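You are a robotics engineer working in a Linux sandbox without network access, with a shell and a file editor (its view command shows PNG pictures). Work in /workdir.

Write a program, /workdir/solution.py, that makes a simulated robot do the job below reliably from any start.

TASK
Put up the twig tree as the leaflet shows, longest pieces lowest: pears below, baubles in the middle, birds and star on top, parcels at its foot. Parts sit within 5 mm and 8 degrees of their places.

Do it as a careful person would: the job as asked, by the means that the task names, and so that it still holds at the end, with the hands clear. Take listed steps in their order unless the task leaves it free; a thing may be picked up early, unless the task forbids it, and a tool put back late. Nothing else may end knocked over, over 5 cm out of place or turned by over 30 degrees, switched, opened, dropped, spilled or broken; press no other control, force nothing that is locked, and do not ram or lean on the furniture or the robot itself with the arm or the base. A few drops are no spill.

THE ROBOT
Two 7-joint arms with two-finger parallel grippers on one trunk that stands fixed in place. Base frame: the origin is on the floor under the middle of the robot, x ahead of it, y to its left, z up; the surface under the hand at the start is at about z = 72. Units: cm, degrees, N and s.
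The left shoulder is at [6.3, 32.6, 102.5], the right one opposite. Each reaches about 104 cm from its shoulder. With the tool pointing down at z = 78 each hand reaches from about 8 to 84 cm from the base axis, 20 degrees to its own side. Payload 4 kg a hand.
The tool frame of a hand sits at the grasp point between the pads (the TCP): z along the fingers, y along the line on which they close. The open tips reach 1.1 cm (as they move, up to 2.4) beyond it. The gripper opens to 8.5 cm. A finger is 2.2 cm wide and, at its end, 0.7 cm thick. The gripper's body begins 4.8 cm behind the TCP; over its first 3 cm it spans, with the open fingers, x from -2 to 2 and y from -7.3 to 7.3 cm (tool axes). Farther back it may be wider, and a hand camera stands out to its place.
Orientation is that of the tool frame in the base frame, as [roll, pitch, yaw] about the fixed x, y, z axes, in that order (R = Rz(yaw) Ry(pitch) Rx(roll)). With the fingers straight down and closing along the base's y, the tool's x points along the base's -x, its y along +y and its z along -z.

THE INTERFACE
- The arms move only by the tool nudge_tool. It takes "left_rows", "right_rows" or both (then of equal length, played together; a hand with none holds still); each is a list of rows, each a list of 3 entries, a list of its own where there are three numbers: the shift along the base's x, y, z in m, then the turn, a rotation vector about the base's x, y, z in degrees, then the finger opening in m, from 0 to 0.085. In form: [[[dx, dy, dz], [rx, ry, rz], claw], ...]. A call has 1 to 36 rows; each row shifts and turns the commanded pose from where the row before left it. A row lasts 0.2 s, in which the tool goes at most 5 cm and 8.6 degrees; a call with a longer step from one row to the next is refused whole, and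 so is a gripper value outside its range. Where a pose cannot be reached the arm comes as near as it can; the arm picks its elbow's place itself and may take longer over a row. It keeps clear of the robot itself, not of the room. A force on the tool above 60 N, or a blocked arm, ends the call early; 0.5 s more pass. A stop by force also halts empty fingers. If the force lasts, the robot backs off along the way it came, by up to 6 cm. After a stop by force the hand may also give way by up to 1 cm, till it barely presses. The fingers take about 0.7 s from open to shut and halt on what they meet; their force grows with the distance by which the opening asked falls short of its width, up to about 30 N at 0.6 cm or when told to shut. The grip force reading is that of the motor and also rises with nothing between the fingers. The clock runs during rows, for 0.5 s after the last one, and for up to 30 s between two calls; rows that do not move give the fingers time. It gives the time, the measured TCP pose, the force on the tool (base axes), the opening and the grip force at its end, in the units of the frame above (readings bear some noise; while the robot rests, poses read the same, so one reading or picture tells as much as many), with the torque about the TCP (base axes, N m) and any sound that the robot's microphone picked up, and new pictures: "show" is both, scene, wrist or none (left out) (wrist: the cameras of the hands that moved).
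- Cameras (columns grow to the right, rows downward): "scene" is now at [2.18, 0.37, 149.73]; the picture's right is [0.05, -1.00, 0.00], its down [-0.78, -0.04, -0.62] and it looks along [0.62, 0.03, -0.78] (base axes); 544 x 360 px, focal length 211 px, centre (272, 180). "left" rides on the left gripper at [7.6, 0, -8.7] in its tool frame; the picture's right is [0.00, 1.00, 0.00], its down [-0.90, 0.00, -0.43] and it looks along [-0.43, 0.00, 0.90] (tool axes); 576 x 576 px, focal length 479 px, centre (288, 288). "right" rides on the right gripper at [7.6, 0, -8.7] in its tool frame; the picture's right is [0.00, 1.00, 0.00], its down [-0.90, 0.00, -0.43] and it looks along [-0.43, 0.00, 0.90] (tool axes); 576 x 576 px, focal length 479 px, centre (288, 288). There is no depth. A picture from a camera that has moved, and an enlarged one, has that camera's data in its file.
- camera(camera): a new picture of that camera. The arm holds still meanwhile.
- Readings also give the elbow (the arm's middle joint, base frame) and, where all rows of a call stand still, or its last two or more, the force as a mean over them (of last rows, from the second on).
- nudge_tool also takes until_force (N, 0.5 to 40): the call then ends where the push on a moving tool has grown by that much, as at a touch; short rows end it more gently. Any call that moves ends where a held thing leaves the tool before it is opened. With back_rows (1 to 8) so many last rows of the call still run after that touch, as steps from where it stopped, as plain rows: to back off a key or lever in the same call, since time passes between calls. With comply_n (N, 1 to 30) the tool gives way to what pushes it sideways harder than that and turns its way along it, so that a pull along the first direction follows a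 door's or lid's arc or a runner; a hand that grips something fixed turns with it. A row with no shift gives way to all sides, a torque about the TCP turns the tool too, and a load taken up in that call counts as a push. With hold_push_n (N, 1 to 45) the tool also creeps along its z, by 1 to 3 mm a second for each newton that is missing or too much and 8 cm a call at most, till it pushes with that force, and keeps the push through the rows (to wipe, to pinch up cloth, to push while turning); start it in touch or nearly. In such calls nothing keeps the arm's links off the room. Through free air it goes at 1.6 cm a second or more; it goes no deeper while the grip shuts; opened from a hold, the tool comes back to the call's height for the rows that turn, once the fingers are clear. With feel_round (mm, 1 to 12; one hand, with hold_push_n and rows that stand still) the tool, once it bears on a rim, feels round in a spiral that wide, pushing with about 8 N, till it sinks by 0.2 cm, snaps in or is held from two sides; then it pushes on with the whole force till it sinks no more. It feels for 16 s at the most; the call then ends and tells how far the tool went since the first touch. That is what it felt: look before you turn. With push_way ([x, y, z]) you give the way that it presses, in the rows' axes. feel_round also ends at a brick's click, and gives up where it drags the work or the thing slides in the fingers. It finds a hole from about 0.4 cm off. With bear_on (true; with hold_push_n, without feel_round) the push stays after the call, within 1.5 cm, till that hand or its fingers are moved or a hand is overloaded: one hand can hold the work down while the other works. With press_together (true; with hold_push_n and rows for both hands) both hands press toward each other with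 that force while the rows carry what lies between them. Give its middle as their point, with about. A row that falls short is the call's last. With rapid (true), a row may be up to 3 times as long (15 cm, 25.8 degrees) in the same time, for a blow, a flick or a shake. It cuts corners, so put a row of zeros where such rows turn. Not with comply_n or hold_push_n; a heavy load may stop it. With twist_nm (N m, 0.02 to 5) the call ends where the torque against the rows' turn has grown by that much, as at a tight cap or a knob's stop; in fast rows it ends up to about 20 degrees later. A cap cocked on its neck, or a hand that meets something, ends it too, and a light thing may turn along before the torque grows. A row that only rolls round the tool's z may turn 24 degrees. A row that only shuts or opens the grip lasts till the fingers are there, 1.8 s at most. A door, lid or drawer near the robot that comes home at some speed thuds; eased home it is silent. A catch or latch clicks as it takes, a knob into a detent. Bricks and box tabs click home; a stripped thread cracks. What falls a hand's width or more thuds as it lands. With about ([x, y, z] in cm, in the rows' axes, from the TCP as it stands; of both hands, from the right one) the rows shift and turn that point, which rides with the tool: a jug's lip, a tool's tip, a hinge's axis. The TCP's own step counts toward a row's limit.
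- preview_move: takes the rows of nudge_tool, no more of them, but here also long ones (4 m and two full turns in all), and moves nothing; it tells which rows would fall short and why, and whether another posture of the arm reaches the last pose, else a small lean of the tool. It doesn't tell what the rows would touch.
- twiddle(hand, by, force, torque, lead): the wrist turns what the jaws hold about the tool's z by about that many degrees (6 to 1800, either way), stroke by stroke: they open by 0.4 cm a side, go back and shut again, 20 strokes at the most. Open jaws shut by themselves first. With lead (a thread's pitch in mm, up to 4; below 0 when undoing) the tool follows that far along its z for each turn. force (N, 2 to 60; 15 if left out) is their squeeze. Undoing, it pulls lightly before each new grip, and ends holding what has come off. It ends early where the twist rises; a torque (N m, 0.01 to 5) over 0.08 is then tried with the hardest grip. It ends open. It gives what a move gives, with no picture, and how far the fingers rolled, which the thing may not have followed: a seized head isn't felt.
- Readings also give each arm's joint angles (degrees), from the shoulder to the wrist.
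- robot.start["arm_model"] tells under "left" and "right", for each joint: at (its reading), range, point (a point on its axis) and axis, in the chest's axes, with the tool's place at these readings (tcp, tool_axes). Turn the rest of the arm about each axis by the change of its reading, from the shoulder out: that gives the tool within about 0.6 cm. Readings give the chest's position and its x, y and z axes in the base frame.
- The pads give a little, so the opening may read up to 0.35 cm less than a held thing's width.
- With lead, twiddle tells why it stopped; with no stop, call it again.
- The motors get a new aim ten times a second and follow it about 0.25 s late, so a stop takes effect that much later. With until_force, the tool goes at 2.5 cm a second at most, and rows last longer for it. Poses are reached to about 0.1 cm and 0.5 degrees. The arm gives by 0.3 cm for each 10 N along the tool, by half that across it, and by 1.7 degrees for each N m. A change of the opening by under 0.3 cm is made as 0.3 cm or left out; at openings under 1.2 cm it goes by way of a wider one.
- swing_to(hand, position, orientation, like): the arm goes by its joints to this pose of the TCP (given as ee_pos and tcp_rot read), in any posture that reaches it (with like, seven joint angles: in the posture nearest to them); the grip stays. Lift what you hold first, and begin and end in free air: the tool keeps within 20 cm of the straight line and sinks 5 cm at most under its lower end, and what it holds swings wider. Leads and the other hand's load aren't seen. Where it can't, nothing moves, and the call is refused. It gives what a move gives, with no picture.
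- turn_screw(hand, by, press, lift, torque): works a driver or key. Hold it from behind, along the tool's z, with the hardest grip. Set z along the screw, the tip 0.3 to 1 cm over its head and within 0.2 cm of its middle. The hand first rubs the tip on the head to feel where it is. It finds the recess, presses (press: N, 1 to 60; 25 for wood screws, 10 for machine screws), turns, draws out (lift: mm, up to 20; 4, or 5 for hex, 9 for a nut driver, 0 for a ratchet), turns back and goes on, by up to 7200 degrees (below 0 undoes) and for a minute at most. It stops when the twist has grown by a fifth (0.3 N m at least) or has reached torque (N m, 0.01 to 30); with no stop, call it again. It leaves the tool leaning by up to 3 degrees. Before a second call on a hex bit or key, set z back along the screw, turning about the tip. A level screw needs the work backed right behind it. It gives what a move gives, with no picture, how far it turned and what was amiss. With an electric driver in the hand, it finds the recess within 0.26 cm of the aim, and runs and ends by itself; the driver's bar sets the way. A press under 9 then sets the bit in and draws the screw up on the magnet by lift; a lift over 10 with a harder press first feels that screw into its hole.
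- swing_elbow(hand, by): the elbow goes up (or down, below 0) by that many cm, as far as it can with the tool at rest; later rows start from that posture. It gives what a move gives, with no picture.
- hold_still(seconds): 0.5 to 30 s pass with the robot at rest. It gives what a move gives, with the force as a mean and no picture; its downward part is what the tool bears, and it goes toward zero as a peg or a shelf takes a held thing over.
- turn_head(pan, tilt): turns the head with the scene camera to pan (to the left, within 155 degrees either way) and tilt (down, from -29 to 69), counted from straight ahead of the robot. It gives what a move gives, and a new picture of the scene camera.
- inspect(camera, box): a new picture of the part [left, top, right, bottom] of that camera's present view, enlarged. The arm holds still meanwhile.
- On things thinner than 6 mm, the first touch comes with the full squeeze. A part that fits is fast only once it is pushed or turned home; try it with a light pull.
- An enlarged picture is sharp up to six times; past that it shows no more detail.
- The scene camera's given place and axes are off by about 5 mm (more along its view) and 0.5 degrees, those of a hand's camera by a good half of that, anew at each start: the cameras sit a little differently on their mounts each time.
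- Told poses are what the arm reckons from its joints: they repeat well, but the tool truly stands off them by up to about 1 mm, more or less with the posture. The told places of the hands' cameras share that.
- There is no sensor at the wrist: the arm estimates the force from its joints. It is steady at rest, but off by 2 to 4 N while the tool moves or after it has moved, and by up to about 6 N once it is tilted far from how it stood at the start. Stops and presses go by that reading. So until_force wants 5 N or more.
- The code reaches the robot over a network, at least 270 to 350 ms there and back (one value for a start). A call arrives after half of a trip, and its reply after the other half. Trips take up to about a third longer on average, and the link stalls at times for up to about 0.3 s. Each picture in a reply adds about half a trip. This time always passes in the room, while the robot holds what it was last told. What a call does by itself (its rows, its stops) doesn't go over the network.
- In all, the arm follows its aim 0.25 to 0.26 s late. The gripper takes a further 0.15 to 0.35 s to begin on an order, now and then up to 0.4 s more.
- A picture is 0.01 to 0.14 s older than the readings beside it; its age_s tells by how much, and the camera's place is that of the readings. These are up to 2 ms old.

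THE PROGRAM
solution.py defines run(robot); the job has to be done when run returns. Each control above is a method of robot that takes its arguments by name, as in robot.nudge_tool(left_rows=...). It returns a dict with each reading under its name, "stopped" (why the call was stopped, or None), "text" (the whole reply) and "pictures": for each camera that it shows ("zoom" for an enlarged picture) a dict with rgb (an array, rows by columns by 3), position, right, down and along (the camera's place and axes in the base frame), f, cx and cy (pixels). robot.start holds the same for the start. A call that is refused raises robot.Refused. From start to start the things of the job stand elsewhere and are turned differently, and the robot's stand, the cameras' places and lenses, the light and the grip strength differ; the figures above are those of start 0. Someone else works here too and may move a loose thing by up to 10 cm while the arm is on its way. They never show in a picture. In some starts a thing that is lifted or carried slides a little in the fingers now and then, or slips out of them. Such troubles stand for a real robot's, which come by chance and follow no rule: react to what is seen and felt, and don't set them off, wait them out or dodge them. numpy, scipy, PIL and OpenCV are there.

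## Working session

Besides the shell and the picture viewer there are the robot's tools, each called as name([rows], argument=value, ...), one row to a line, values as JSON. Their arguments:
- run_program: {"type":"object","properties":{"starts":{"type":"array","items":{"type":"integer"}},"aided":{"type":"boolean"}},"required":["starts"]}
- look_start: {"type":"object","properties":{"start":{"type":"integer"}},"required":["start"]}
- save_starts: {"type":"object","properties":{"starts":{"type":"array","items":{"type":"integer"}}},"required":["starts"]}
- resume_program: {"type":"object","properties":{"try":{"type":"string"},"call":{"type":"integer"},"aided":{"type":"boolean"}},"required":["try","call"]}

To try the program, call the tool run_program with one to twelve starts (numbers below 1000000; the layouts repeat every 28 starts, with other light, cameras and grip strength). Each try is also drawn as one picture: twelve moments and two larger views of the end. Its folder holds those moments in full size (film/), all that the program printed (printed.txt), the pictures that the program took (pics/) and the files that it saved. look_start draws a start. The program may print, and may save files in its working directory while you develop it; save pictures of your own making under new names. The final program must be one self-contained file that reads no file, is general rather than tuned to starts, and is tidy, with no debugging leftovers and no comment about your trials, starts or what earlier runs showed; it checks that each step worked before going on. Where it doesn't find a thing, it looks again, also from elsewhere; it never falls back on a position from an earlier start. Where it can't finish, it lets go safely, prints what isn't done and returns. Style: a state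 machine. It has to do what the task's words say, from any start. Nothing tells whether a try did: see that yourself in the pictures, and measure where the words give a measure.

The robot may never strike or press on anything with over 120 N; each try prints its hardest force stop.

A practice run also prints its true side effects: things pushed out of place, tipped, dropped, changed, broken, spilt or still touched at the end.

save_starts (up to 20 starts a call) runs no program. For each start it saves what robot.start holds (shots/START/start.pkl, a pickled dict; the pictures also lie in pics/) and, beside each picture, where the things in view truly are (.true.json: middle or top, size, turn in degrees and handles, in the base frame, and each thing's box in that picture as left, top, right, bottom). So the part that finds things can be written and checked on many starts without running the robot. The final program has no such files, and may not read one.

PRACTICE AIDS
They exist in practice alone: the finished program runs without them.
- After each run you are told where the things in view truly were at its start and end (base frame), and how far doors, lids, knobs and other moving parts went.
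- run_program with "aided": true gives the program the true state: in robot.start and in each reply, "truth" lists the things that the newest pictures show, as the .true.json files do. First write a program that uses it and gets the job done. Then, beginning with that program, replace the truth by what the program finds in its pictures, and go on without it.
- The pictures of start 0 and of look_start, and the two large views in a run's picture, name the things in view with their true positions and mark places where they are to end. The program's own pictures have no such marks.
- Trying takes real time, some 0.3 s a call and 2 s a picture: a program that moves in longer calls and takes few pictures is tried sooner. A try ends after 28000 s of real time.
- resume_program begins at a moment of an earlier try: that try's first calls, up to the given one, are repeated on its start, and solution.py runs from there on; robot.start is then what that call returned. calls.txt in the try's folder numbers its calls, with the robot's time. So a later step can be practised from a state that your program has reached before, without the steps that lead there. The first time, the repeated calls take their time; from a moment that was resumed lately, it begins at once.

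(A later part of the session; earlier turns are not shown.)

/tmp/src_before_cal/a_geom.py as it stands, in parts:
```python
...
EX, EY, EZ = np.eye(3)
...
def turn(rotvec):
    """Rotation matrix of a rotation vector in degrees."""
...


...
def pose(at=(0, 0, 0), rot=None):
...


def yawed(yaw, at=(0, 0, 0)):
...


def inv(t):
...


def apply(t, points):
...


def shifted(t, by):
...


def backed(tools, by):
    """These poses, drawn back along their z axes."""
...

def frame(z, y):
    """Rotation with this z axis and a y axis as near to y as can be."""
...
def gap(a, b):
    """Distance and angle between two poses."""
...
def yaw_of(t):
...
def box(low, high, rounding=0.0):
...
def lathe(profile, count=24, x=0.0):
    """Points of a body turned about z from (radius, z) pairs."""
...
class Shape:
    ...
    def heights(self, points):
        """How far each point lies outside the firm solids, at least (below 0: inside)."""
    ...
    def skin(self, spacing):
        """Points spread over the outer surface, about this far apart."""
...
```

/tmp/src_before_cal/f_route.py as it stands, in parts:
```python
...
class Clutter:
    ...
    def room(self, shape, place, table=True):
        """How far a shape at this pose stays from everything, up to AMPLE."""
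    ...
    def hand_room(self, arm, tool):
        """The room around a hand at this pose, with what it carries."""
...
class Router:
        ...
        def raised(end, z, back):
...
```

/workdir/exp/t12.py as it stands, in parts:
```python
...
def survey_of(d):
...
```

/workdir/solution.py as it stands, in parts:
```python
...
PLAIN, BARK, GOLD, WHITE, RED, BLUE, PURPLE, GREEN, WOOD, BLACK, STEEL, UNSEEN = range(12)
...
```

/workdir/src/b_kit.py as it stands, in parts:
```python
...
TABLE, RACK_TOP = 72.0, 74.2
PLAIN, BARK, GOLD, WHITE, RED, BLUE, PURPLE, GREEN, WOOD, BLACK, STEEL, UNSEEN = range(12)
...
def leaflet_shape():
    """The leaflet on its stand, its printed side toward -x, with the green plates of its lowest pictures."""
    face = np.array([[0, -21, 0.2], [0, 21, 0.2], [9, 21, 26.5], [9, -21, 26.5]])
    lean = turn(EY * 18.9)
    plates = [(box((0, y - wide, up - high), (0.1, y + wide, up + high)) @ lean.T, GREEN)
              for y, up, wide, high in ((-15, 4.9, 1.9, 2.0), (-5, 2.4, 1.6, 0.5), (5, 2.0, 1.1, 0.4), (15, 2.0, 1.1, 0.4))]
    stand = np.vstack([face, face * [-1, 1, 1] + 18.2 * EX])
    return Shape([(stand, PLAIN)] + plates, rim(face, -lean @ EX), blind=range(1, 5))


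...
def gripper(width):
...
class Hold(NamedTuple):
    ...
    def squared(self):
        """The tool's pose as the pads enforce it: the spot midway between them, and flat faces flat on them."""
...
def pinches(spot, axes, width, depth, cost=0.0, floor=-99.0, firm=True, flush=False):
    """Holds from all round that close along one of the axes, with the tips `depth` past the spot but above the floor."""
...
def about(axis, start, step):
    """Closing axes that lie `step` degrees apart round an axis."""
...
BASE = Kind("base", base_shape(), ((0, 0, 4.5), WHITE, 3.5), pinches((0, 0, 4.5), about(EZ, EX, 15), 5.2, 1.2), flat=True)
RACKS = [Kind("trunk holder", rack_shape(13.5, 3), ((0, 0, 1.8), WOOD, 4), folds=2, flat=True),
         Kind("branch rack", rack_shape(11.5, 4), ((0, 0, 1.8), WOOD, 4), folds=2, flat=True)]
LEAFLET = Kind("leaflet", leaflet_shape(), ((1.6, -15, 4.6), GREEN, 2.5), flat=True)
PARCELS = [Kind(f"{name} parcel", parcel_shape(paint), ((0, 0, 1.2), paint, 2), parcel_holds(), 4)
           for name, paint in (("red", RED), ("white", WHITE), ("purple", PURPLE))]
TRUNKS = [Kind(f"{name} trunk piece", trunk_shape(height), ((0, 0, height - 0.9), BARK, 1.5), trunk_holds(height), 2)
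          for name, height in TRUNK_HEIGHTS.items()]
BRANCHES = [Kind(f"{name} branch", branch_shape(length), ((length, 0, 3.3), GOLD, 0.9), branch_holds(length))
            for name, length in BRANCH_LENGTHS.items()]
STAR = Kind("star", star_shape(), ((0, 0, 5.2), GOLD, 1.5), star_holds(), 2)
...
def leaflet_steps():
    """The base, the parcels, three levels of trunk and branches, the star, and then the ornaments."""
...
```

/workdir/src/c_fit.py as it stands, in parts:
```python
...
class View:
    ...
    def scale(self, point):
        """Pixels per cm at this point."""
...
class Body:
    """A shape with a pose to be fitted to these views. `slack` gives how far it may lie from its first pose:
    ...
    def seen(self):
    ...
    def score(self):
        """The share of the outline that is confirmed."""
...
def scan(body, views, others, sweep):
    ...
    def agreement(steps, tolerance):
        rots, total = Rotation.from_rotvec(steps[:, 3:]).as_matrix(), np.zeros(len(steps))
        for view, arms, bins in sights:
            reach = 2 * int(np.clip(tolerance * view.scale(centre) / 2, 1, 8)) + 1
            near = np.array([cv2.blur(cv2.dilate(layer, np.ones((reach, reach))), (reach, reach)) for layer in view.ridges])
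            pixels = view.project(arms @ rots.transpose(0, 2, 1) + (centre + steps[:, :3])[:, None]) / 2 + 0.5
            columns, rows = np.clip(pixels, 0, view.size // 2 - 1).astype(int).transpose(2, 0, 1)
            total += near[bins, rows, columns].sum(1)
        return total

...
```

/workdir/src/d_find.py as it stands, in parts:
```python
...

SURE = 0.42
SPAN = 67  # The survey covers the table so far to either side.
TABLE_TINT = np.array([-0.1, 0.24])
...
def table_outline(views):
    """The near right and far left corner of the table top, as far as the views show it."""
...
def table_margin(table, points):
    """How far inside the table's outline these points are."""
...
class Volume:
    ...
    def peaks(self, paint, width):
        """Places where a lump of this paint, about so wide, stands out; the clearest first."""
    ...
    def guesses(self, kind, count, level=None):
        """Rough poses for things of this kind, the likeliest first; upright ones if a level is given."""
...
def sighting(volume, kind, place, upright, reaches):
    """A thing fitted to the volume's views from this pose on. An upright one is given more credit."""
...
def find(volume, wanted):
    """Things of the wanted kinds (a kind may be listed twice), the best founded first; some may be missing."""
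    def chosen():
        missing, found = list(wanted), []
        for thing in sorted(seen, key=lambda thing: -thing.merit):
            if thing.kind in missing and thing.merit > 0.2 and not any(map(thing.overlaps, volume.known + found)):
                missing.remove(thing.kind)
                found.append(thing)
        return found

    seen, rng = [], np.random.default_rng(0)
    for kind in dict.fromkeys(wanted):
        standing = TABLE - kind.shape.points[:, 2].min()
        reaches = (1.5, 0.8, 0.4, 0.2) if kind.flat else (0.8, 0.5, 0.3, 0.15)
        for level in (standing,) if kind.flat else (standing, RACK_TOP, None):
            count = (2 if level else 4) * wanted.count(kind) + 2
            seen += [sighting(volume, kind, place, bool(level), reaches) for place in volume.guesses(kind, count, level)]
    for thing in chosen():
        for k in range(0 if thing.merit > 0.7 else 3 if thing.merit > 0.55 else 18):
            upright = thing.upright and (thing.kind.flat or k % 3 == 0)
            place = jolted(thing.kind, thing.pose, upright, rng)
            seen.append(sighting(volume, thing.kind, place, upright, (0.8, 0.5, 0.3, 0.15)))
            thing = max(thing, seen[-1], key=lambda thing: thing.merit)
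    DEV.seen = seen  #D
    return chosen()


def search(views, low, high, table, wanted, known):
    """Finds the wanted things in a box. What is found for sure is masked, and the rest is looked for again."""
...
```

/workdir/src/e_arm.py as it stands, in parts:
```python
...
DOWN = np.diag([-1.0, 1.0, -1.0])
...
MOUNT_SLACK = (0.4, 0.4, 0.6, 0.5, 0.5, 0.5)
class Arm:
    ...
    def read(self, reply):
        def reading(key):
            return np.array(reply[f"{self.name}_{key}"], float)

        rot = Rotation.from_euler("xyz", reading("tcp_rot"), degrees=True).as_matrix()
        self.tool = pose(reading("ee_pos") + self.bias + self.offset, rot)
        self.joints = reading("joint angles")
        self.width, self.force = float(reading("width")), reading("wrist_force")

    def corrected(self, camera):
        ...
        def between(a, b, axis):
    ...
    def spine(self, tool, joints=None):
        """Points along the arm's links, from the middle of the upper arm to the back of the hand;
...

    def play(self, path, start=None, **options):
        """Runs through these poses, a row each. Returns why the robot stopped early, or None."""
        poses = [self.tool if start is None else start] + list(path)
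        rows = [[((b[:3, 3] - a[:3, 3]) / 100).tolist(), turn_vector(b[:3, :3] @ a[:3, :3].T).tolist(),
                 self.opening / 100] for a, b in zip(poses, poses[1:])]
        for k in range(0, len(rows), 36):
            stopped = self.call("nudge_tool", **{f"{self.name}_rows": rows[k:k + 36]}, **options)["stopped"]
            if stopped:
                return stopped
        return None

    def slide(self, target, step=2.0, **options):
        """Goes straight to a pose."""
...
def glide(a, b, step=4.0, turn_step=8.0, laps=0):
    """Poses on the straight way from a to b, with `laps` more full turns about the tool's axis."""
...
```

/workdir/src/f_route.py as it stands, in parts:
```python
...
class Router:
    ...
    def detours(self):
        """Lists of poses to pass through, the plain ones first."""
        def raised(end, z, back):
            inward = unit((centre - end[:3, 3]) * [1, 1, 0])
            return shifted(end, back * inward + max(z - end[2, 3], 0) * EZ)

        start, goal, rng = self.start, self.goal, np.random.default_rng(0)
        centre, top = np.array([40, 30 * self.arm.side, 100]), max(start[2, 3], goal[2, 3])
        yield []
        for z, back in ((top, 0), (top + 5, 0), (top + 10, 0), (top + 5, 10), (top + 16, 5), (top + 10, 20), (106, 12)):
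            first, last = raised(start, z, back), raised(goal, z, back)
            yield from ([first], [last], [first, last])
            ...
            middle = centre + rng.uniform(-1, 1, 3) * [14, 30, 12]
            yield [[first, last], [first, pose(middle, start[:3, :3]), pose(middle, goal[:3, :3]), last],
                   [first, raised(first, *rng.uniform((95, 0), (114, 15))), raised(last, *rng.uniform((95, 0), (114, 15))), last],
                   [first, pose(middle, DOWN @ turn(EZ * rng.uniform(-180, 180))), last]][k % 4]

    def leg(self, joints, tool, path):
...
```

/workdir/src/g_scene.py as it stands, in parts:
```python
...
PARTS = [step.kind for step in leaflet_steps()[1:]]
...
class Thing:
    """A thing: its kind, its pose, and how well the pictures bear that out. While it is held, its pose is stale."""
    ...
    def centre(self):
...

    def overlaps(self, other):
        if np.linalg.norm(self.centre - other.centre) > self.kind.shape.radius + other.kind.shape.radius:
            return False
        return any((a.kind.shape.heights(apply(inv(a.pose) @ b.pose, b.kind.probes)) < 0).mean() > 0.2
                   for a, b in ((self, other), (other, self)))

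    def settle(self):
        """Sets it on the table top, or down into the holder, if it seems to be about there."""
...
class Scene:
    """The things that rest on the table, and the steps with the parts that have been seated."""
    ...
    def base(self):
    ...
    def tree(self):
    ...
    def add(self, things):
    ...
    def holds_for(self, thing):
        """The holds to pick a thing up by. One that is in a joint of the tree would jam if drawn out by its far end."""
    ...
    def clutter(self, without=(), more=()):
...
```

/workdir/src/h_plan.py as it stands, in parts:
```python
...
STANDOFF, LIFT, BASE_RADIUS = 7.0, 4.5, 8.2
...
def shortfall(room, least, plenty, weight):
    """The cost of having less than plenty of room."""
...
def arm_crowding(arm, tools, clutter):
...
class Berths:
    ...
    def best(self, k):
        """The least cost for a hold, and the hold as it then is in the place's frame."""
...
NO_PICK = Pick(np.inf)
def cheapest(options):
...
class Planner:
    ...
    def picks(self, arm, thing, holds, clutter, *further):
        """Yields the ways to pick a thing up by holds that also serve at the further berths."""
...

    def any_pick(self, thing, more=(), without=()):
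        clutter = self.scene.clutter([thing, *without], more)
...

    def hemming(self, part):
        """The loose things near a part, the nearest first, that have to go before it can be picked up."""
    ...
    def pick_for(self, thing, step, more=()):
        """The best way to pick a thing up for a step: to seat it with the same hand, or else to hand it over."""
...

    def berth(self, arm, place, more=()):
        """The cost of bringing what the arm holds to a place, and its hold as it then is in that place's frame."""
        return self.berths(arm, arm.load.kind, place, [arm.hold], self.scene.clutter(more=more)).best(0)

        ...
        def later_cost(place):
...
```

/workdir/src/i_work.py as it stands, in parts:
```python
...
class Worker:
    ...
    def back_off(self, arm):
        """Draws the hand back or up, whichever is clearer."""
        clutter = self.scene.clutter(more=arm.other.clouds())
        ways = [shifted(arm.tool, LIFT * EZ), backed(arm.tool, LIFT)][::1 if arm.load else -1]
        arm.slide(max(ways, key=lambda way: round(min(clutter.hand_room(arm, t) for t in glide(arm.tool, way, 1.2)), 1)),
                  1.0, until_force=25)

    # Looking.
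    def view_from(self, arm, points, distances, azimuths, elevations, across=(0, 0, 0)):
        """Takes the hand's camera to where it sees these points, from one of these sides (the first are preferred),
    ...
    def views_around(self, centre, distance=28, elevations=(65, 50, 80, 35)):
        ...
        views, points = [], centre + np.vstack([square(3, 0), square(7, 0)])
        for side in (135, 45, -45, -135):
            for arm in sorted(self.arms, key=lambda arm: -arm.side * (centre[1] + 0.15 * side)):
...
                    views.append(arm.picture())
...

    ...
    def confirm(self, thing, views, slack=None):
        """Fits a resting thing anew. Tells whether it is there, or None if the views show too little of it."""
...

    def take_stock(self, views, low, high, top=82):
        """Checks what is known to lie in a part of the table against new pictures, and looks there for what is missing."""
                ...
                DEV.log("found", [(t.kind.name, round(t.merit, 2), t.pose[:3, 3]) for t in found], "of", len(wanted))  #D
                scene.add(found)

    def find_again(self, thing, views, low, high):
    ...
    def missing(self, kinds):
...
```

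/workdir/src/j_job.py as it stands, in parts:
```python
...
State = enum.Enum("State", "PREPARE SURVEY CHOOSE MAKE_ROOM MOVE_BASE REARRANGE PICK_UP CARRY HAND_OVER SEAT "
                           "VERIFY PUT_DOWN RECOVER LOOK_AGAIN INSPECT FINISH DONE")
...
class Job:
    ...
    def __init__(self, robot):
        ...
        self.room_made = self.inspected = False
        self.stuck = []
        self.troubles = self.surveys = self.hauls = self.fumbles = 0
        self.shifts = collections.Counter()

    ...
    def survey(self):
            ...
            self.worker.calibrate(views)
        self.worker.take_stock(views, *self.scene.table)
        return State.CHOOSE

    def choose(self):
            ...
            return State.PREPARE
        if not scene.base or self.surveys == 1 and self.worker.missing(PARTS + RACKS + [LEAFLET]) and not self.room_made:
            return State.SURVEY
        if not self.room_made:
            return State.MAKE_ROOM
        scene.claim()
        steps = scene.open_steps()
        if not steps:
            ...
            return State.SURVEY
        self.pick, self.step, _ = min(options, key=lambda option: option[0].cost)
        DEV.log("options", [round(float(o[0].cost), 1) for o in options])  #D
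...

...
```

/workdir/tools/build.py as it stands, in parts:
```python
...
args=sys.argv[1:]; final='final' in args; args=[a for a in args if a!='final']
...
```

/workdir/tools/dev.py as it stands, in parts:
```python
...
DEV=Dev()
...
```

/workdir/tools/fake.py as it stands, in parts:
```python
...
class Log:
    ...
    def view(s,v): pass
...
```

View /workdir/view/a.png

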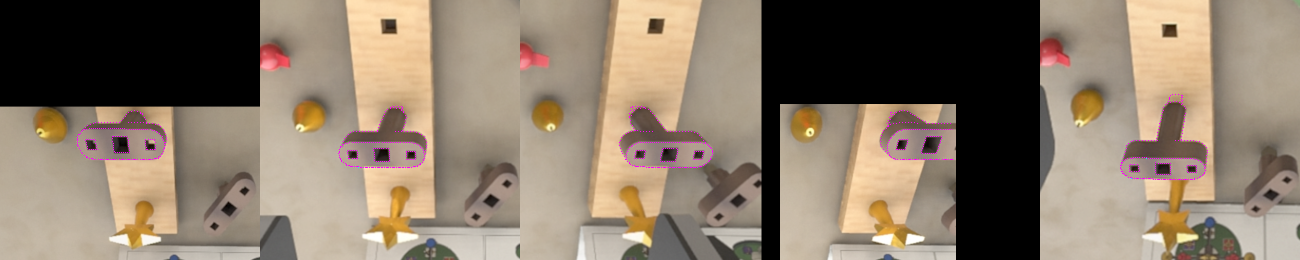

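```bash
cd /workdir && cat > exp/t13.py <<'EOF'
__name__='x'; exec(open('/workdir/exp/t12.py').read())
S=survey_of('017_start24'); table=table_outline(S); lo,hi=table
sc=Scene(); sc.add([Thing(BASE,yawed(174.5,(51.79,-0.16,72)),1,True)])
sc.add(search(S,(*lo,73),(*hi,77.5),table,RACKS,sc.things)); sc.add(search(S,(*lo,73),(*hi,80),table,[LEAFLET],sc.things))
_find=find
def find(vol,wanted):
    r=_find(vol,wanted); print('pass',len(wanted),[(t.kind.name,round(float(t.merit),2)) for t in r if t.kind is TRUNKS[0] or t.merit<SURE])
    k=TRUNKS[0]; T=yawed(-90,(66.95,-15.48,74.2))
    if k in wanted:
        P=vol.peaks(k.anchor[1],k.anchor[2]); d=np.linalg.norm(P-apply(T,k.anchor[0]),axis=1); print(' peaks',len(P),[(int(i),P[i]) for i in np.flatnonzero(d<3)],'true colour',vol.score(k,T[:3,:3],T[:3,3]))
        for g in vol.guesses(k,4,RACK_TOP): print('  guess',g[:3,3],round(yaw_of(g)),vol.score(k,g[:3,:3],g[:3,3]))
        for t in sorted(DEV.seen,key=lambda t:-t.merit):
            if t.kind is k and t.merit>0.2: print('   ',round(t.merit,2),np.array(t.dev),t.pose[:3,3],round(yaw_of(t.pose)),t.upright)
    return r
r=search(S,(*lo,72.15),(*hi,82),table,PARTS,sc.things)
EOF
python3 exp/t13.py | cut -c1-250 | head -50
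```

```text
pass 19 [('long trunk piece', 0.28)]
 peaks 52 [(0, array([ 67.3 , -16.6 ,  79.05])), (4, array([ 66.4 , -14.5 ,  80.25])), (5, array([ 67.3 , -15.4 ,  77.25])), (8, array([ 66.4 , -16.  ,  81.15])), (10, array([ 67.6 , -13.9 ,  78.75])), (13, array([ 66.4 , -17.5 ,  80.85])), (25, arra
  guess [ 66.88 -15.43  74.2 ] -92 0.8401851851851851
  guess [ 52.19 -15.36  74.2 ] -90 0.6868518518518519
  guess [ 67.2  -15.43  74.2 ] 56 0.6633333333333333
    0.84 [0.86 0.8 ] [ 66.95 -15.47  74.15] -90 True
    0.75 [0.83 0.8 ] [ 67.04 -15.47  74.14] -90 False
    0.74 [0.74 0.81] [ 67.   -15.47  74.  ] -90 True
    0.34 [0.34 0.65] [ 52.22 -15.28  73.58] -90 True
    0.28 [0.34 0.72] [ 65.77 -15.2   84.61] -92 False
    0.28 [0.34 0.69] [ 64.75 -15.69  84.22] -90 False
    0.28 [0.34 0.69] [ 64.7  -15.24  84.37] -93 False
    0.27 [0.33 0.66] [ 65.74 -15.92  85.23] -88 False
    0.27 [0.3  0.77] [ 65.59 -15.07  85.17] -92 False
    0.26 [0.32 0.67] [ 65.76 -15.18  84.66] -90 False
    0.26 [0.3  0.75] [ 65.28 -13.91  83.91] -90 False
    0.26 [0.31 0.69] [70.3  -7.92 80.63] 137 False
    0.24 [0.29 0.71] [ 64.69 -15.22  84.35] -88 False
    0.23 [0.21 0.64] [ 67.12 -15.52  74.19] 62 True
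    0.22 [0.24 0.46] [ 52.26 -15.28  74.22] -90 True
pass 1 [('long trunk piece', 0.33)]
 peaks 20 [(0, array([ 66.7 , -16.6 ,  79.35])), (1, array([ 67.3 , -15.4 ,  77.55])), (2, array([ 66.4 , -14.5 ,  80.55])), (4, array([ 67.3 , -13.6 ,  78.75])), (5, array([ 68.2 , -16.6 ,  78.15])), (6, array([ 65.8 , -16.  ,  81.45])), (8, array([
  guess [ 66.88 -15.43  74.2 ] -92 0.8401851851851851
  guess [ 67.06 -15.39  74.2 ] 60 0.6825925925925925
    0.84 [0.85 0.82] [ 66.97 -15.47  74.13] 90 True
    0.84 [0.86 0.8 ] [ 66.95 -15.47  74.15] -90 True
    0.84 [0.85 0.81] [ 66.96 -15.47  74.14] 90 True
    0.84 [0.85 0.81] [ 66.96 -15.47  74.14] 90 True
    0.84 [0.85 0.81] [ 66.97 -15.48  74.14] 90 True
    0.83 [0.85 0.8 ] [ 66.96 -15.48  74.15] 90 True
    0.81 [0.89 0.83] [ 66.96 -15.45  74.18] 90 False
    0.77 [0.85 0.83] [ 66.98 -15.47  74.14] -90 False
    0.77 [0.85 0.83] [ 66.98 -15.47  74.14] -90 False
    0.77 [0.85 0.82] [ 66.99 -15.46  74.13] 90 False
    0.74 [0.74 0.81] [ 67.   -15.47  74.  ] -90 True
    0.68 [0.76 0.78] [ 67.26 -15.51  74.12] -90 False
    0.4 [0.48 0.71] [ 67.03 -15.54  74.03] 88 False
    0.38 [0.37 0.71] [ 67.26 -15.44  74.16] 99 True
    0.33 [0.31 0.71] [ 66.93 -15.46  74.18] 71 True
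    0.29 [0.35 0.71] [ 66.23 -13.96  84.18] -94 False
    0.24 [0.29 0.69] [ 68.74 -15.67  74.53] 89 False
    0.24 [0.33 0.55] [ 67.11 -15.47  79.15] 178 False
    0.24 [0.3  0.63] [ 69.19 -14.18  73.91] 96 False
    0.22 [0.28 0.63] [ 66.89 -15.61  73.88] 94 False
```

```bash
cd /workdir && python3 - <<'EOF'
def sub(f,a,b,n=1):
    s=open(f).read(); assert s.count(a)==n,(f,a,s.count(a)); open(f,'w').write(s.replace(a,b))
sub('src/g_scene.py','''    def overlaps(self, other):
        if np.linalg.norm(self.centre - other.centre) > self.kind.shape.radius + other.kind.shape.radius:
            return False
        return any((a.kind.shape.heights(apply(inv(a.pose) @ b.pose, b.kind.probes)) < 0).mean() > 0.2
''','''    def overlaps(self, other):
        """Whether the two cannot both be there. A part may stand some way in the base or in a rack."""
        if np.linalg.norm(self.centre - other.centre) > self.kind.shape.radius + other.kind.shape.radius:
            return False
        most = 0.2 if self.kind.flat == other.kind.flat else 0.55
        return any((a.kind.shape.heights(apply(inv(a.pose) @ b.pose, b.kind.probes)) < 0).mean() > most
''')
sub('src/d_find.py','''SURE = 0.42
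''','''PLAUSIBLE, LIKELY, SURE = 0.2, 0.35, 0.45  # Merits of a sighting.
''')
sub('src/d_find.py','thing.merit > 0.2 and','thing.merit > PLAUSIBLE and')
sub('src/i_work.py','''    def take_stock(self, views, low, high, top=82):''','''    def take_stock(self, views, low, high, top=82, least=LIKELY):''')
sub('src/i_work.py','''                scene.add(found)
''','''                scene.add([thing for thing in found if thing.merit > least])
''')
sub('src/j_job.py','''        self.worker.take_stock(views, *self.scene.table)
''','''        self.worker.take_stock(views, *self.scene.table, least=PLAUSIBLE)
        self.unsure = [part for part in self.scene.loose if part.merit < SURE]
''')
sub('src/j_job.py','''        if not scene.base or self.surveys == 1''','''        if self.unsure:
            self.suspect = self.unsure.pop().centre
            return State.LOOK_AGAIN
        if not scene.base or self.surveys == 1''')
sub('src/j_job.py','''        self.stuck = []
''','''        self.stuck, self.unsure = [], []
''')
EOF
cat > /tmp/q.py <<'EOF'
exec(open('/workdir/tools/common.py').read())
rack=Thing(RACKS[0],pose((0,0,72))); base=Thing(BASE,pose((0,0,72)))
f=lambda a,b:(a.kind.shape.heights(apply(inv(a.pose)@b.pose,b.kind.probes))<0).mean().round(2)
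for k in TRUNKS+BRANCHES+[STAR]: print(k.name,f(rack,Thing(k,pose((0,0,74.0)))),end='; ')
print(f(base,Thing(PARCELS[0],pose((0,-5.6,73.3)))))
st=leaflet_steps(); st[0].part=base
for s in st[1:]:
    s.part=Thing(s.kind,shifted(s.place,-0.1*EZ)); print(s.kind.name[:9],f(s.parent.part,s.part),f(s.part,s.parent.part),end='; ')
EOF
python3 /tmp/q.py
```

```text
long trunk piece 0.2; medium trunk piece 0.22; short trunk piece 0.22; long branch 0.15; medium branch 0.17; short branch 0.19; star 0.15; 0.18
red parce 0.18 0.1; white par 0.18 0.1; purple pa 0.18 0.1; long trun 0.2 0.01; long bran 0.11 0.0; long bran 0.11 0.0; medium tr 0.2 0.02; medium br 0.12 0.0; medium br 0.12 0.0; short tru 0.18 0.04; short bra 0.13 0.02; short bra 0.13 0.0; star 0.09 0.02; pear 0.0 0.08; pear 0.0 0.08; bauble 0.0 0.08; bauble 0.0 0.08; bird 0.03 0.09; bird 0.03 0.09; 
```

```bash
cd /workdir && python3 - <<'EOF'
def sub(f,a,b,n=1):
    s=open(f).read(); assert s.count(a)==n,(f,a,s.count(a)); open(f,'w').write(s.replace(a,b))
sub('src/g_scene.py','''        """Whether the two cannot both be there. A part may stand some way in the base or in a rack."""
        if np.linalg.norm(self.centre - other.centre) > self.kind.shape.radius + other.kind.shape.radius:
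            return False
        most = 0.2 if self.kind.flat == other.kind.flat else 0.55
        return any((a.kind.shape.heights(apply(inv(a.pose) @ b.pose, b.kind.probes)) < 0).mean() > most
                   for a, b in ((self, other), (other, self)))
''','''        """Whether the two cannot both be there. A peg may be in a socket, and a part some way in the base."""
        def within(a, b):
            inside = b.kind.shape.heights(apply(inv(b.pose) @ a.pose, a.kind.probes)) < 0
            return (inside & (a.kind.probe_paints != STEEL)).mean() > (0.4 if b.kind is BASE else 0.2)

        near = np.linalg.norm(self.centre - other.centre) < self.kind.shape.radius + other.kind.shape.radius
        return near and (within(self, other) or within(other, self))
''')
sub('src/e_arm.py','''    def play(self, path, start=None, **options):''','''    def play(self, path, **options):''')
sub('src/e_arm.py','poses = [self.tool if start is None else start] + list(path)','poses = [self.tool] + list(path)')
sub('src/h_plan.py','''    def berth(self, arm, place, more=()):''','''    def berth(self, arm, place):''')
sub('src/h_plan.py','self.scene.clutter(more=more)).best(0)','self.scene.clutter()).best(0)')
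EOF
python3 tools/build.py final; cat > tools/lint.py <<'EOF'
import ast,re,collections
s=open('/workdir/solution.py').read(); t=ast.parse(s)
words=collections.Counter(re.findall(r'[A-Za-z_]\w*',s))
names=set()
for n in ast.walk(t):
    if isinstance(n,(ast.FunctionDef,ast.ClassDef)): names.add(n.name)
    elif isinstance(n,ast.Name) and isinstance(n.ctx,ast.Store): names.add(n.id)
    elif isinstance(n,ast.Attribute) and isinstance(n.ctx,ast.Store): names.add(n.attr)
    elif isinstance(n,ast.alias): names.add(n.asname or n.name)
    if isinstance(n,ast.FunctionDef):
        used={m.id for m in ast.walk(n) if isinstance(m,ast.Name) and isinstance(m.ctx,ast.Load)}
        for a in n.args.args:
            if a.arg not in used and a.arg!='self': print('unused arg',n.name,a.arg)
        for m in ast.walk(n):
            if isinstance(m,ast.Name) and isinstance(m.ctx,ast.Store) and m.id not in used and m.id!='_': print('unused var',n.name,m.id)
print('once:',sorted(n for n in names if words[n]==1))
L=s.split('\n'); print('long:',[(i+1,len(l)) for i,l in enumerate(L) if len(l)>120]); print('DEV' in s)
EOF
python3 tools/lint.py
```

```text
2621 lines
once: ['carry', 'choose', 'finish', 'force', 'look_again', 'make_room', 'move_base', 'pick_up', 'prepare', 'rearrange', 'recover', 'verify']
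long: [(268, 124), (300, 121), (335, 121), (438, 121), (439, 123), (442, 125), (452, 126), (538, 122), (846, 124), (874, 122), (1050, 122), (1086, 128), (1143, 121), (1348, 125), (1385, 122), (1389, 128), (1467, 124), (1502, 130), (1539, 127), (1712, 128), (1795, 121), (1801, 128), (1809, 121), (1881, 123), (1883, 128), (1947, 125), (1974, 124), (2064, 121), (2089, 133), (2123, 123), (2127, 122), (2160, 126), (2165, 125), (2184, 121), (2188, 122), (2199, 124), (2300, 121), (2463, 121), (2471, 135), (2486, 131)]
False
```

```bash
cd /workdir && grep -n '.\{121,\}' src/*.py | grep -v '#D$' | sed -E 's/^src\/(.)_[a-z]*\.py/\1/'
```

```text
b:37:              for y, up, wide, high in ((-15, 4.9, 1.9, 2.0), (-5, 2.4, 1.6, 0.5), (5, 2.0, 1.1, 0.4), (15, 2.0, 1.1, 0.4))]
b:69:    solids = [foot, (lathe([(0.9, 0), (0.63, 0.5)], 16), GOLD), (lathe([(0.63, 0.5), (0.59, 2), (0.32, 4.2)], 16), GOLD)]
b:104:            marks += [(rot @ (0.6, y, 2.4), rot @ (1.2, y, 2.4), EZ), (rot @ (1.2, y, 0), rot @ (1.2, y, 2.4), rot @ EX)]
b:207:    """Holds from all round that close along one of the axes, with the tips `depth` past the spot but above the floor."""
b:208:    tools = np.array([pose(spot, frame(turn(axis * swing) @ np.cross(axis, EZ if abs(axis[2]) < 0.9 else EY), axis * flip))
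b:211:    return [Hold(tool, tuple(spot), width, width + play, cost + extra, firm, flush) for play, extra in ((1.4, 0), (0.7, 1.2))
b:221:    return pinches((0, 0, 1.7), [EY], 2.4, 0.8, floor=0.9, flush=True) + pinches((0, 0, 1.2), [EZ], 2.4, 0.6, 2.0, firm=False)
b:307:BASE = Kind("base", base_shape(), ((0, 0, 4.5), WHITE, 3.5), pinches((0, 0, 4.5), about(EZ, EX, 15), 5.2, 1.2), flat=True)
c:260:            near = np.array([cv2.blur(cv2.dilate(layer, np.ones((reach, reach))), (reach, reach)) for layer in view.ridges])
c:288:        return sum(body.evidence for body in bodies), [(body.pose, body.hits) for body in bodies], [v.pose for v in loose]
d:153:        spots = (np.reshape(rots, (-1, 3)).astype(np.float32) @ (kind.probes.T / self.STEP)).reshape(*rots.shape[:-1], -1)
d:189:            rivals = [other for other in guesses if np.linalg.norm(apply(place, anchor) - apply(other, anchor)) < 2 * width + 1]
d:247:            seen += [sighting(volume, kind, place, bool(level), reaches) for place in volume.guesses(kind, count, level)]
e:182:        clouds = [(self.spine(self.tool, self.joints), 7.0), (apply(self.tool, gripper(np.ceil(self.width)).skin(1.2)), 0.5)]
e:221:        """Finds closely how the camera sits, from its fingers and from pictures of the base. Returns the base as seen."""
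e:225:        [change] = fit([self.fingers, body], (0.6, 0.4, 0.2, 0.1, 0.06, 0.04), loose=[([view] + views, MOUNT_SLACK)], count=300)
f:52:        """The straight path between two poses, rolling so that the last joint keeps off its stop; None if it is blocked."""
f:87:                   [first, raised(first, *rng.uniform((95, 0), (114, 15))), raised(last, *rng.uniform((95, 0), (114, 15))), last],
f:124:            corners = [self.start] + [c for c in between if min(max(gap(c, end)) for end, _ in self.ends) > 0.01] + [self.goal]
h:56:        for passed, weight in ((tool, 0.8), (backed(tool, 1), 1.0), (backed(tool, 3), 0.5), (shifted(tool, LIFT / 2 * EZ), 0.5),
h:139:        return cheapest(next(self.picks(arm, thing, self.scene.holds_for(thing), clutter), NO_PICK) for arm in self.arms)
h:145:        return next((near[:k + 1] for k in range(len(near)) if np.isfinite(self.any_pick(part, without=near[:k + 1]).cost)), [])
h:153:        return cheapest(next(self.picks(arm, thing, holds, self.scene.clutter()), NO_PICK) for arm in self.arms if holds)
h:225:        """Yields the tool's poses that show these points, well above the fingers, from one of the eyes; the best first."""
h:227:            cost = shortfall(clutter.room(gripper(arm.width), tools[k]), 2.0, 3.0, 1.0) + arm_crowding(arm, [tools[k]], clutter)
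h:291:        costs = shortfall(free, 1.5, 5, 2.0) + shortfall(aside, 3, 10, 1.5) + shortfall(spots[:, 1] * arm.side, -30, 10, 1.3)
h:318:                        best = min(best, (cost / 3 + min(later_cost(place), 50), hold, place), key=lambda option: option[0])
i:85:        arm.slide(max(ways, key=lambda way: round(min(clutter.hand_room(arm, t) for t in glide(arm.tool, way, 1.2)), 1)),
i:110:                if not arm.load and self.view_from(arm, points, (distance, distance + 7), side + np.arange(-30, 31, 15), elevations):
i:144:        """Checks what is known to lie in a part of the table against new pictures, and looks there for what is missing."""
i:148:            if (low < thing.centre[:2]).all() and (thing.centre[:2] < high).all() and self.confirm(thing, views) is False:
i:182:            if self.view_from(arm, points, (27, 33), azimuths, elevation + np.array([0, 8, -6, 16]).clip(max=88 - elevation)):
i:187:        """Finds the table and the base in these views, and adjusts both hands till they see the base alike, on the table."""
i:207:        """What the arm holds, ready to be fitted: the pads fix it across, but it may have slid and turned along them."""
i:211:        return Body(arm.load.kind.shape, arm.tool @ inv(arm.hold.squared()), views, (0.25, across, 0.25, askew, 6, askew),
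i:222:        """Finds how a part sits in the arm's hand and, for a step, where its place is. Tells whether the part fits well."""
i:324:        """Lines the held part up over its place by sight, pushes it home and lets go. Returns pictures of the result."""
j:73:        if not scene.base or self.surveys == 1 and self.worker.missing(PARTS + RACKS + [LEAFLET]) and not self.room_made:
j:81:        options = [(self.planner.pick_for(part, step), step, part) for step in steps for part in scene.loose if part.kind is step.kind]
j:97:            pick = cheapest(planner.any_pick(thing) for part in parts for thing in planner.hemming(part) if not self.shifts[thing])
```

```bash
cd /workdir && cp -r src /tmp/src_before_tidy && cat > tools/edit.py <<'EOF'
def sub(f,a,b,n=1):
    import glob
    f=glob.glob(f'/workdir/src/{f}_*.py')[0]
    s=open(f).read(); assert s.count(a)==n,(f,a,s.count(a)); open(f,'w').write(s.replace(a,b))
EOF
python3 - <<'EOF'
exec(open('tools/edit.py').read())
sub('b','''    plates = [(box((0, y - wide, up - high), (0.1, y + wide, up + high)) @ lean.T, GREEN)
              for y, up, wide, high in ((-15, 4.9, 1.9, 2.0), (-5, 2.4, 1.6, 0.5), (5, 2.0, 1.1, 0.4), (15, 2.0, 1.1, 0.4))]
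''','''    patches = (-15, 4.9, 1.9, 2.0), (-5, 2.4, 1.6, 0.5), (5, 2.0, 1.1, 0.4), (15, 2.0, 1.1, 0.4)
    plates = [(box((0, y - wide, up - high), (0.1, y + wide, up + high)) @ lean.T, GREEN)
              for y, up, wide, high in patches]
''')
sub('b','''GOLD), (lathe([(0.63, 0.5), (0.59, 2), (0.32, 4.2)], 16), GOLD)]''','''GOLD),
              (lathe([(0.63, 0.5), (0.59, 2), (0.32, 4.2)], 16), GOLD)]''')
sub('b','''EZ), (rot @ (1.2, y, 0), rot''','''EZ),
                      (rot @ (1.2, y, 0), rot''')
sub('b','''    """Holds from all round that close along one of the axes, with the tips `depth` past the spot but above the floor."""
    tools = np.array([pose(spot, frame(turn(axis * swing) @ np.cross(axis, EZ if abs(axis[2]) < 0.9 else EY), axis * flip))
                      for axis in axes for swing in range(0, 360, 15) for flip in (1, -1)])
''','''    """Holds from all round that close along one of the axes, the tips `depth` past the spot but above the floor."""
    ways = [(axis, np.cross(axis, EZ if abs(axis[2]) < 0.9 else EY)) for axis in axes]
    tools = np.array([pose(spot, frame(turn(axis * swing) @ way, axis * flip))
                      for axis, way in ways for swing in range(0, 360, 15) for flip in (1, -1)])
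''')
sub('b','''firm, flush) for play, extra in ((1.4, 0), (0.7, 1.2))
''','''firm, flush)
            for play, extra in ((1.4, 0), (0.7, 1.2))
''')
sub('b','''    return pinches((0, 0, 1.7), [EY], 2.4, 0.8, floor=0.9, flush=True) + pinches((0, 0, 1.2), [EZ], 2.4, 0.6, 2.0, firm=False)
''','''    by_the_sides = pinches((0, 0, 1.7), [EY], 2.4, 0.8, floor=0.9, flush=True)
    return by_the_sides + pinches((0, 0, 1.2), [EZ], 2.4, 0.6, 2.0, firm=False)
''')
sub('b','''WHITE, 3.5), pinches((0, 0, 4.5), about(EZ, EX, 15), 5.2, 1.2), flat=True)''','''WHITE, 3.5),
            pinches((0, 0, 4.5), about(EZ, EX, 15), 5.2, 1.2), flat=True)''')
sub('c','''            reach = 2 * int(np.clip(tolerance * view.scale(centre) / 2, 1, 8)) + 1
            near = np.array([cv2.blur(cv2.dilate(layer, np.ones((reach, reach))), (reach, reach)) for layer in view.ridges])
''','''            window = (2 * int(np.clip(tolerance * view.scale(centre) / 2, 1, 8)) + 1,) * 2
            near = np.array([cv2.blur(cv2.dilate(layer, np.ones(window)), window) for layer in view.ridges])
''')
sub('c','''        return sum(body.evidence for body in bodies), [(body.pose, body.hits) for body in bodies], [v.pose for v in loose]
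''','''        evidence = sum(body.evidence for body in bodies)
        return evidence, [(body.pose, body.hits) for body in bodies], [view.pose for view in loose]
''')
sub('d','''        spots = (np.reshape(rots, (-1, 3)).astype(np.float32) @ (kind.probes.T / self.STEP)).reshape(*rots.shape[:-1], -1)
''','''        spots = np.reshape(rots, (-1, 3)).astype(np.float32) @ (kind.probes.T / self.STEP)
        spots = spots.reshape(*rots.shape[:-1], -1)
''')
sub('d','''            rivals = [other for other in guesses if np.linalg''','''            rivals = [other for other in guesses
                      if np.linalg''')
sub('d','''            count = (2 if level else 4) * wanted.count(kind) + 2
            seen += [sighting(volume, kind, place, bool(level), reaches) for place in volume.guesses(kind, count, level)]
''','''            guesses = volume.guesses(kind, (2 if level else 4) * wanted.count(kind) + 2, level)
            seen += [sighting(volume, kind, place, bool(level), reaches) for place in guesses]
''')
sub('e','''        clouds = [(self.spine(self.tool, self.joints), 7.0), (apply(self.tool, gripper(np.ceil(self.width)).skin(1.2)), 0.5)]
''','''        hand = apply(self.tool, gripper(np.ceil(self.width)).skin(1.2))
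        clouds = [(self.spine(self.tool, self.joints), 7.0), (hand, 0.5)]
''')
sub('e','''Finds closely how the camera sits, from its fingers and from pictures of the base. Returns the base as seen.''','''Finds closely how the camera sits, from its fingers and these views. Returns the base's pose as seen.''')
sub('e','''0.06, 0.04), loose=[([view] + views, MOUNT_SLACK)], count=300)''','''0.06, 0.04),
                       loose=[([view] + views, MOUNT_SLACK)], count=300)''')
sub('e','''        self.width, self.force = float(reading("width")), reading("wrist_force")
''','''        self.width = float(reading("width"))
        self.force = reading("wrist_force")  #D
''')
sub('f','''The straight path between two poses, rolling so that the last joint keeps off its stop; None if it is blocked.''','''The straight path between two poses, rolling so that the last joint keeps off its stop; None if blocked.''')
sub('f','''            yield [[first, last], [first, pose(middle, start[:3, :3]), pose(middle, goal[:3, :3]), last],
                   [first, raised(first, *rng.uniform((95, 0), (114, 15))), raised(last, *rng.uniform((95, 0), (114, 15))), last],
                   [first, pose(middle, DOWN @ turn(EZ * rng.uniform(-180, 180))), last]][k % 4]
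''','''            between = [[], [pose(middle, start[:3, :3]), pose(middle, goal[:3, :3])],
                       [raised(end, *rng.uniform((95, 0), (114, 15))) for end in (first, last)],
                       [pose(middle, DOWN @ turn(EZ * rng.uniform(-180, 180)))]]
            yield [first, *between[k % 4], last]
''')
sub('f','''            corners = [self.start] + [c for c in between if min(max(gap(c, end)) for end, _ in self.ends) > 0.01] + [self.goal]
''','''            between = [corner for corner in between if min(max(gap(corner, end)) for end, _ in self.ends) > 0.01]
            corners = [self.start, *between, self.goal]
''')
sub('h','''(backed(tool, 3), 0.5), (shifted(tool, LIFT / 2 * EZ), 0.5),
                               (shifted(tool, LIFT * EZ), 0.5), (backed(tool, STANDOFF), 0.5)):''','''(backed(tool, 3), 0.5),
                               (shifted(tool, LIFT / 2 * EZ), 0.5), (shifted(tool, LIFT * EZ), 0.5),
                               (backed(tool, STANDOFF), 0.5)):''')
sub('h','''    def any_pick(self, thing, more=(), without=()):
        clutter = self.scene.clutter([thing, *without], more)
        return cheapest(next(self.picks(arm, thing, self.scene.holds_for(thing), clutter), NO_PICK) for arm in self.arms)
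''','''    def best_pick(self, thing, holds, clutter):
        return cheapest(next(self.picks(arm, thing, holds, clutter), NO_PICK) for arm in self.arms if holds)

    def any_pick(self, thing, more=(), without=()):
        """The best way to pick a thing up, were `more` clouds there and the things `without` gone."""
        return self.best_pick(thing, self.scene.holds_for(thing), self.scene.clutter([thing, *without], more))
''')
sub('h','''        return next((near[:k + 1] for k in range(len(near)) if np.isfinite(self.any_pick(part, without=near[:k + 1]).cost)), [])
''','''        groups = (near[:k + 1] for k in range(len(near)))
        return next((group for group in groups if np.isfinite(self.any_pick(part, without=group).cost)), [])
''')
sub('h','''        return cheapest(next(self.picks(arm, thing, holds, self.scene.clutter()), NO_PICK) for arm in self.arms if holds)
''','''        return self.best_pick(thing, holds, self.scene.clutter())
''')
sub('h','''Yields the tool's poses that show these points, well above the fingers, from one of the eyes; the best first.''','''Yields the tool's poses that show these points, above the fingers, from one of the eyes; the best first.''')
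sub('h','''2.0, 3.0, 1.0) + arm_crowding(arm, [tools[k]], clutter)
''','''2.0, 3.0, 1.0)
            cost += arm_crowding(arm, [tools[k]], clutter)
''')
sub('h','''shortfall(aside, 3, 10, 1.5) + shortfall(spots[:, 1] * arm.side, -30, 10, 1.3)
''','''shortfall(aside, 3, 10, 1.5)
        costs += shortfall(spots[:, 1] * arm.side, -30, 10, 1.3)
''')
sub('h','''                        best = min(best, (cost / 3 + min(later_cost(place), 50), hold, place), key=lambda option: option[0])
''','''                        total = cost / 3 + min(later_cost(place), 50)
                        best = (total, hold, place) if total < best[0] else best
''')
sub('i','''        clutter = self.scene.clutter(more=arm.other.clouds())
        ways = [shifted(arm.tool, LIFT * EZ), backed(arm.tool, LIFT)][::1 if arm.load else -1]
        arm.slide(max(ways, key=lambda way: round(min(clutter.hand_room(arm, t) for t in glide(arm.tool, way, 1.2)), 1)),
                  1.0, until_force=25)
''','''        def room(way):
            return round(min(clutter.hand_room(arm, tool) for tool in glide(arm.tool, way, 1.2)), 1)

        clutter = self.scene.clutter(more=arm.other.clouds())
        ways = [shifted(arm.tool, LIFT * EZ), backed(arm.tool, LIFT)][::1 if arm.load else -1]
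        arm.slide(max(ways, key=room), 1.0, until_force=25)
''')
sub('i','''        for side in (135, 45, -45, -135):
''','''        for side in (135, 45, -45, -135):
            azimuths = side + np.arange(-30, 31, 15)
''')
sub('i','''(distance, distance + 7), side + np.arange(-30, 31, 15), elevations):''','''(distance, distance + 7), azimuths, elevations):''')
sub('i','''Checks what is known to lie in a part of the table against new pictures, and looks there for what is missing.''','''Checks what is known to lie in a part of the table against new pictures, and looks there for the rest.''')
sub('i','''            if (low < thing.centre[:2]).all() and (thing.centre[:2] < high).all() and self.confirm(thing, views) is False:
''','''            if table_margin((low, high), thing.centre) > 0 and self.confirm(thing, views) is False:
''')
sub('i','''            if self.view_from(arm, points, (27, 33), azimuths, elevation + np.array([0, 8, -6, 16]).clip(max=88 - elevation)):
''','''            if self.view_from(arm, points, (27, 33), azimuths, np.minimum(elevation + np.array([0, 8, -6, 16]), 88)):
''')
sub('i','''Finds the table and the base in these views, and adjusts both hands till they see the base alike, on the table.''','''Finds the table and the base in these views, and adjusts both hands so that they see the base alike.''')
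sub('i','''What the arm holds, ready to be fitted: the pads fix it across, but it may have slid and turned along them.''','''What the arm holds, ready to be fitted: the pads fix it across, but it may slide and turn along them.''')
sub('i','''        return Body(arm.load.kind.shape, arm.tool @ inv(arm.hold.squared()), views, (0.25, across, 0.25, askew, 6, askew),
                    arm.tool[:3, :3], arm.hold.spot)
''','''        return Body(arm.load.kind.shape, arm.tool @ inv(arm.hold.squared()), views,
                    (0.25, across, 0.25, askew, 6, askew), arm.tool[:3, :3], arm.hold.spot)
''')
sub('i','''Finds how a part sits in the arm's hand and, for a step, where its place is. Tells whether the part fits well.''','''Finds how a part sits in the arm's hand and, for a step, where its place is. Tells whether it is seen.''')
sub('i','''Lines the held part up over its place by sight, pushes it home and lets go. Returns pictures of the result.''','''Lines the held part up over its place by sight, pushes it home and lets go. Returns views of the result.''')
sub('j','''        if not scene.base or self.surveys == 1 and self.worker.missing(PARTS + RACKS + [LEAFLET]) and not self.room_made:
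            return State.SURVEY
        if not self.room_made:
            return State.MAKE_ROOM
''','''        if not self.room_made:
            incomplete = self.surveys == 1 and self.worker.missing(PARTS + RACKS + [LEAFLET])
            return State.SURVEY if incomplete or not scene.base else State.MAKE_ROOM
''')
sub('j','''        options = [(self.planner.pick_for(part, step), step, part) for step in steps for part in scene.loose if part.kind is step.kind]
''','''        options = [(self.planner.pick_for(part, step), step)
                   for step in steps for part in scene.loose if part.kind is step.kind]
''')
sub('j','self.pick, self.step, _ = min(','self.pick, self.step = min(')
sub('j','''            pick = cheapest(planner.any_pick(thing) for part in parts for thing in planner.hemming(part) if not self.shifts[thing])
''','''            near = [thing for part in parts for thing in planner.hemming(part) if not self.shifts[thing]]
            pick = cheapest(map(planner.any_pick, near))
''')
s=open('src/a_geom.py').read()
open('src/a_geom.py','w').write('''"""Puts up the twig tree.

The hands' cameras survey the table, and shape models of the kit are fitted to their pictures. Each part is then
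picked up, handed over or laid anew if need be, lined up over its place while the other hand watches, pushed home
and checked. `Job`, at the end of this file, is the state machine that runs it all.
"""

'''+s)
EOF
python3 tools/build.py final; python3 tools/lint.py; python3 tools/build.py; (python3 tools/fake.py 3 7 & python3 tools/fake.py 12 20; wait) 2>&1 | tail; python3 exp/t13.py | grep pass
```

```text
2654 lines
once: ['carry', 'choose', 'finish', 'look_again', 'make_room', 'move_base', 'pick_up', 'prepare', 'rearrange', 'recover', 'verify']
long: []
False
2712 lines
                                    ~~~^^^
  File "/workdir/tools/fake.py", line 55, in dry
    with contextlib.redirect_stdout(o): job.run()
                                        ~~~~~~~^^
  File "/workdir/src/j_job.py", line 33, in run
    state = getattr(self, state.name.lower())()
  File "/workdir/src/j_job.py", line 59, in survey
    self.worker.take_stock(views, *self.scene.table, least=PLAUSIBLE)
    ~~~~~~~~~~~~~~~~~~~~~~^^^^^^^^^^^^^^^^^^^^^^^^^^^^^^^^^^^^^^^^^^^
TypeError: <lambda>() got an unexpected keyword argument 'least'
pass 19 [('long trunk piece', 0.84)]
```

```bash
cd /workdir && ls && wc -l src/*.py solution.py && grep -n "take_stock" tools/fake.py src/*.py
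```

```text
exp
pics
runs
shots
solution.py
src
start0
tools
view
   238 src/a_geom.py
   360 src/b_kit.py
   310 src/c_fit.py
   271 src/d_find.py
   255 src/e_arm.py
   138 src/f_route.py
   101 src/g_scene.py
   331 src/h_plan.py
   422 src/i_work.py
   236 src/j_job.py
  2712 solution.py
  5374 total
tools/fake.py:34:Worker.take_stock=lambda s,*a:None
src/i_work.py:146:    def take_stock(self, views, low, high, top=82, least=LIKELY):
src/i_work.py:408:        self.take_stock(views, middle[:2] - 16, middle[:2] + 16, top + 2)
src/j_job.py:59:        self.worker.take_stock(views, *self.scene.table, least=PLAUSIBLE)
src/j_job.py:206:        self.worker.take_stock(self.worker.views_around(centre), centre[:2] - 16, centre[:2] + 16)
```

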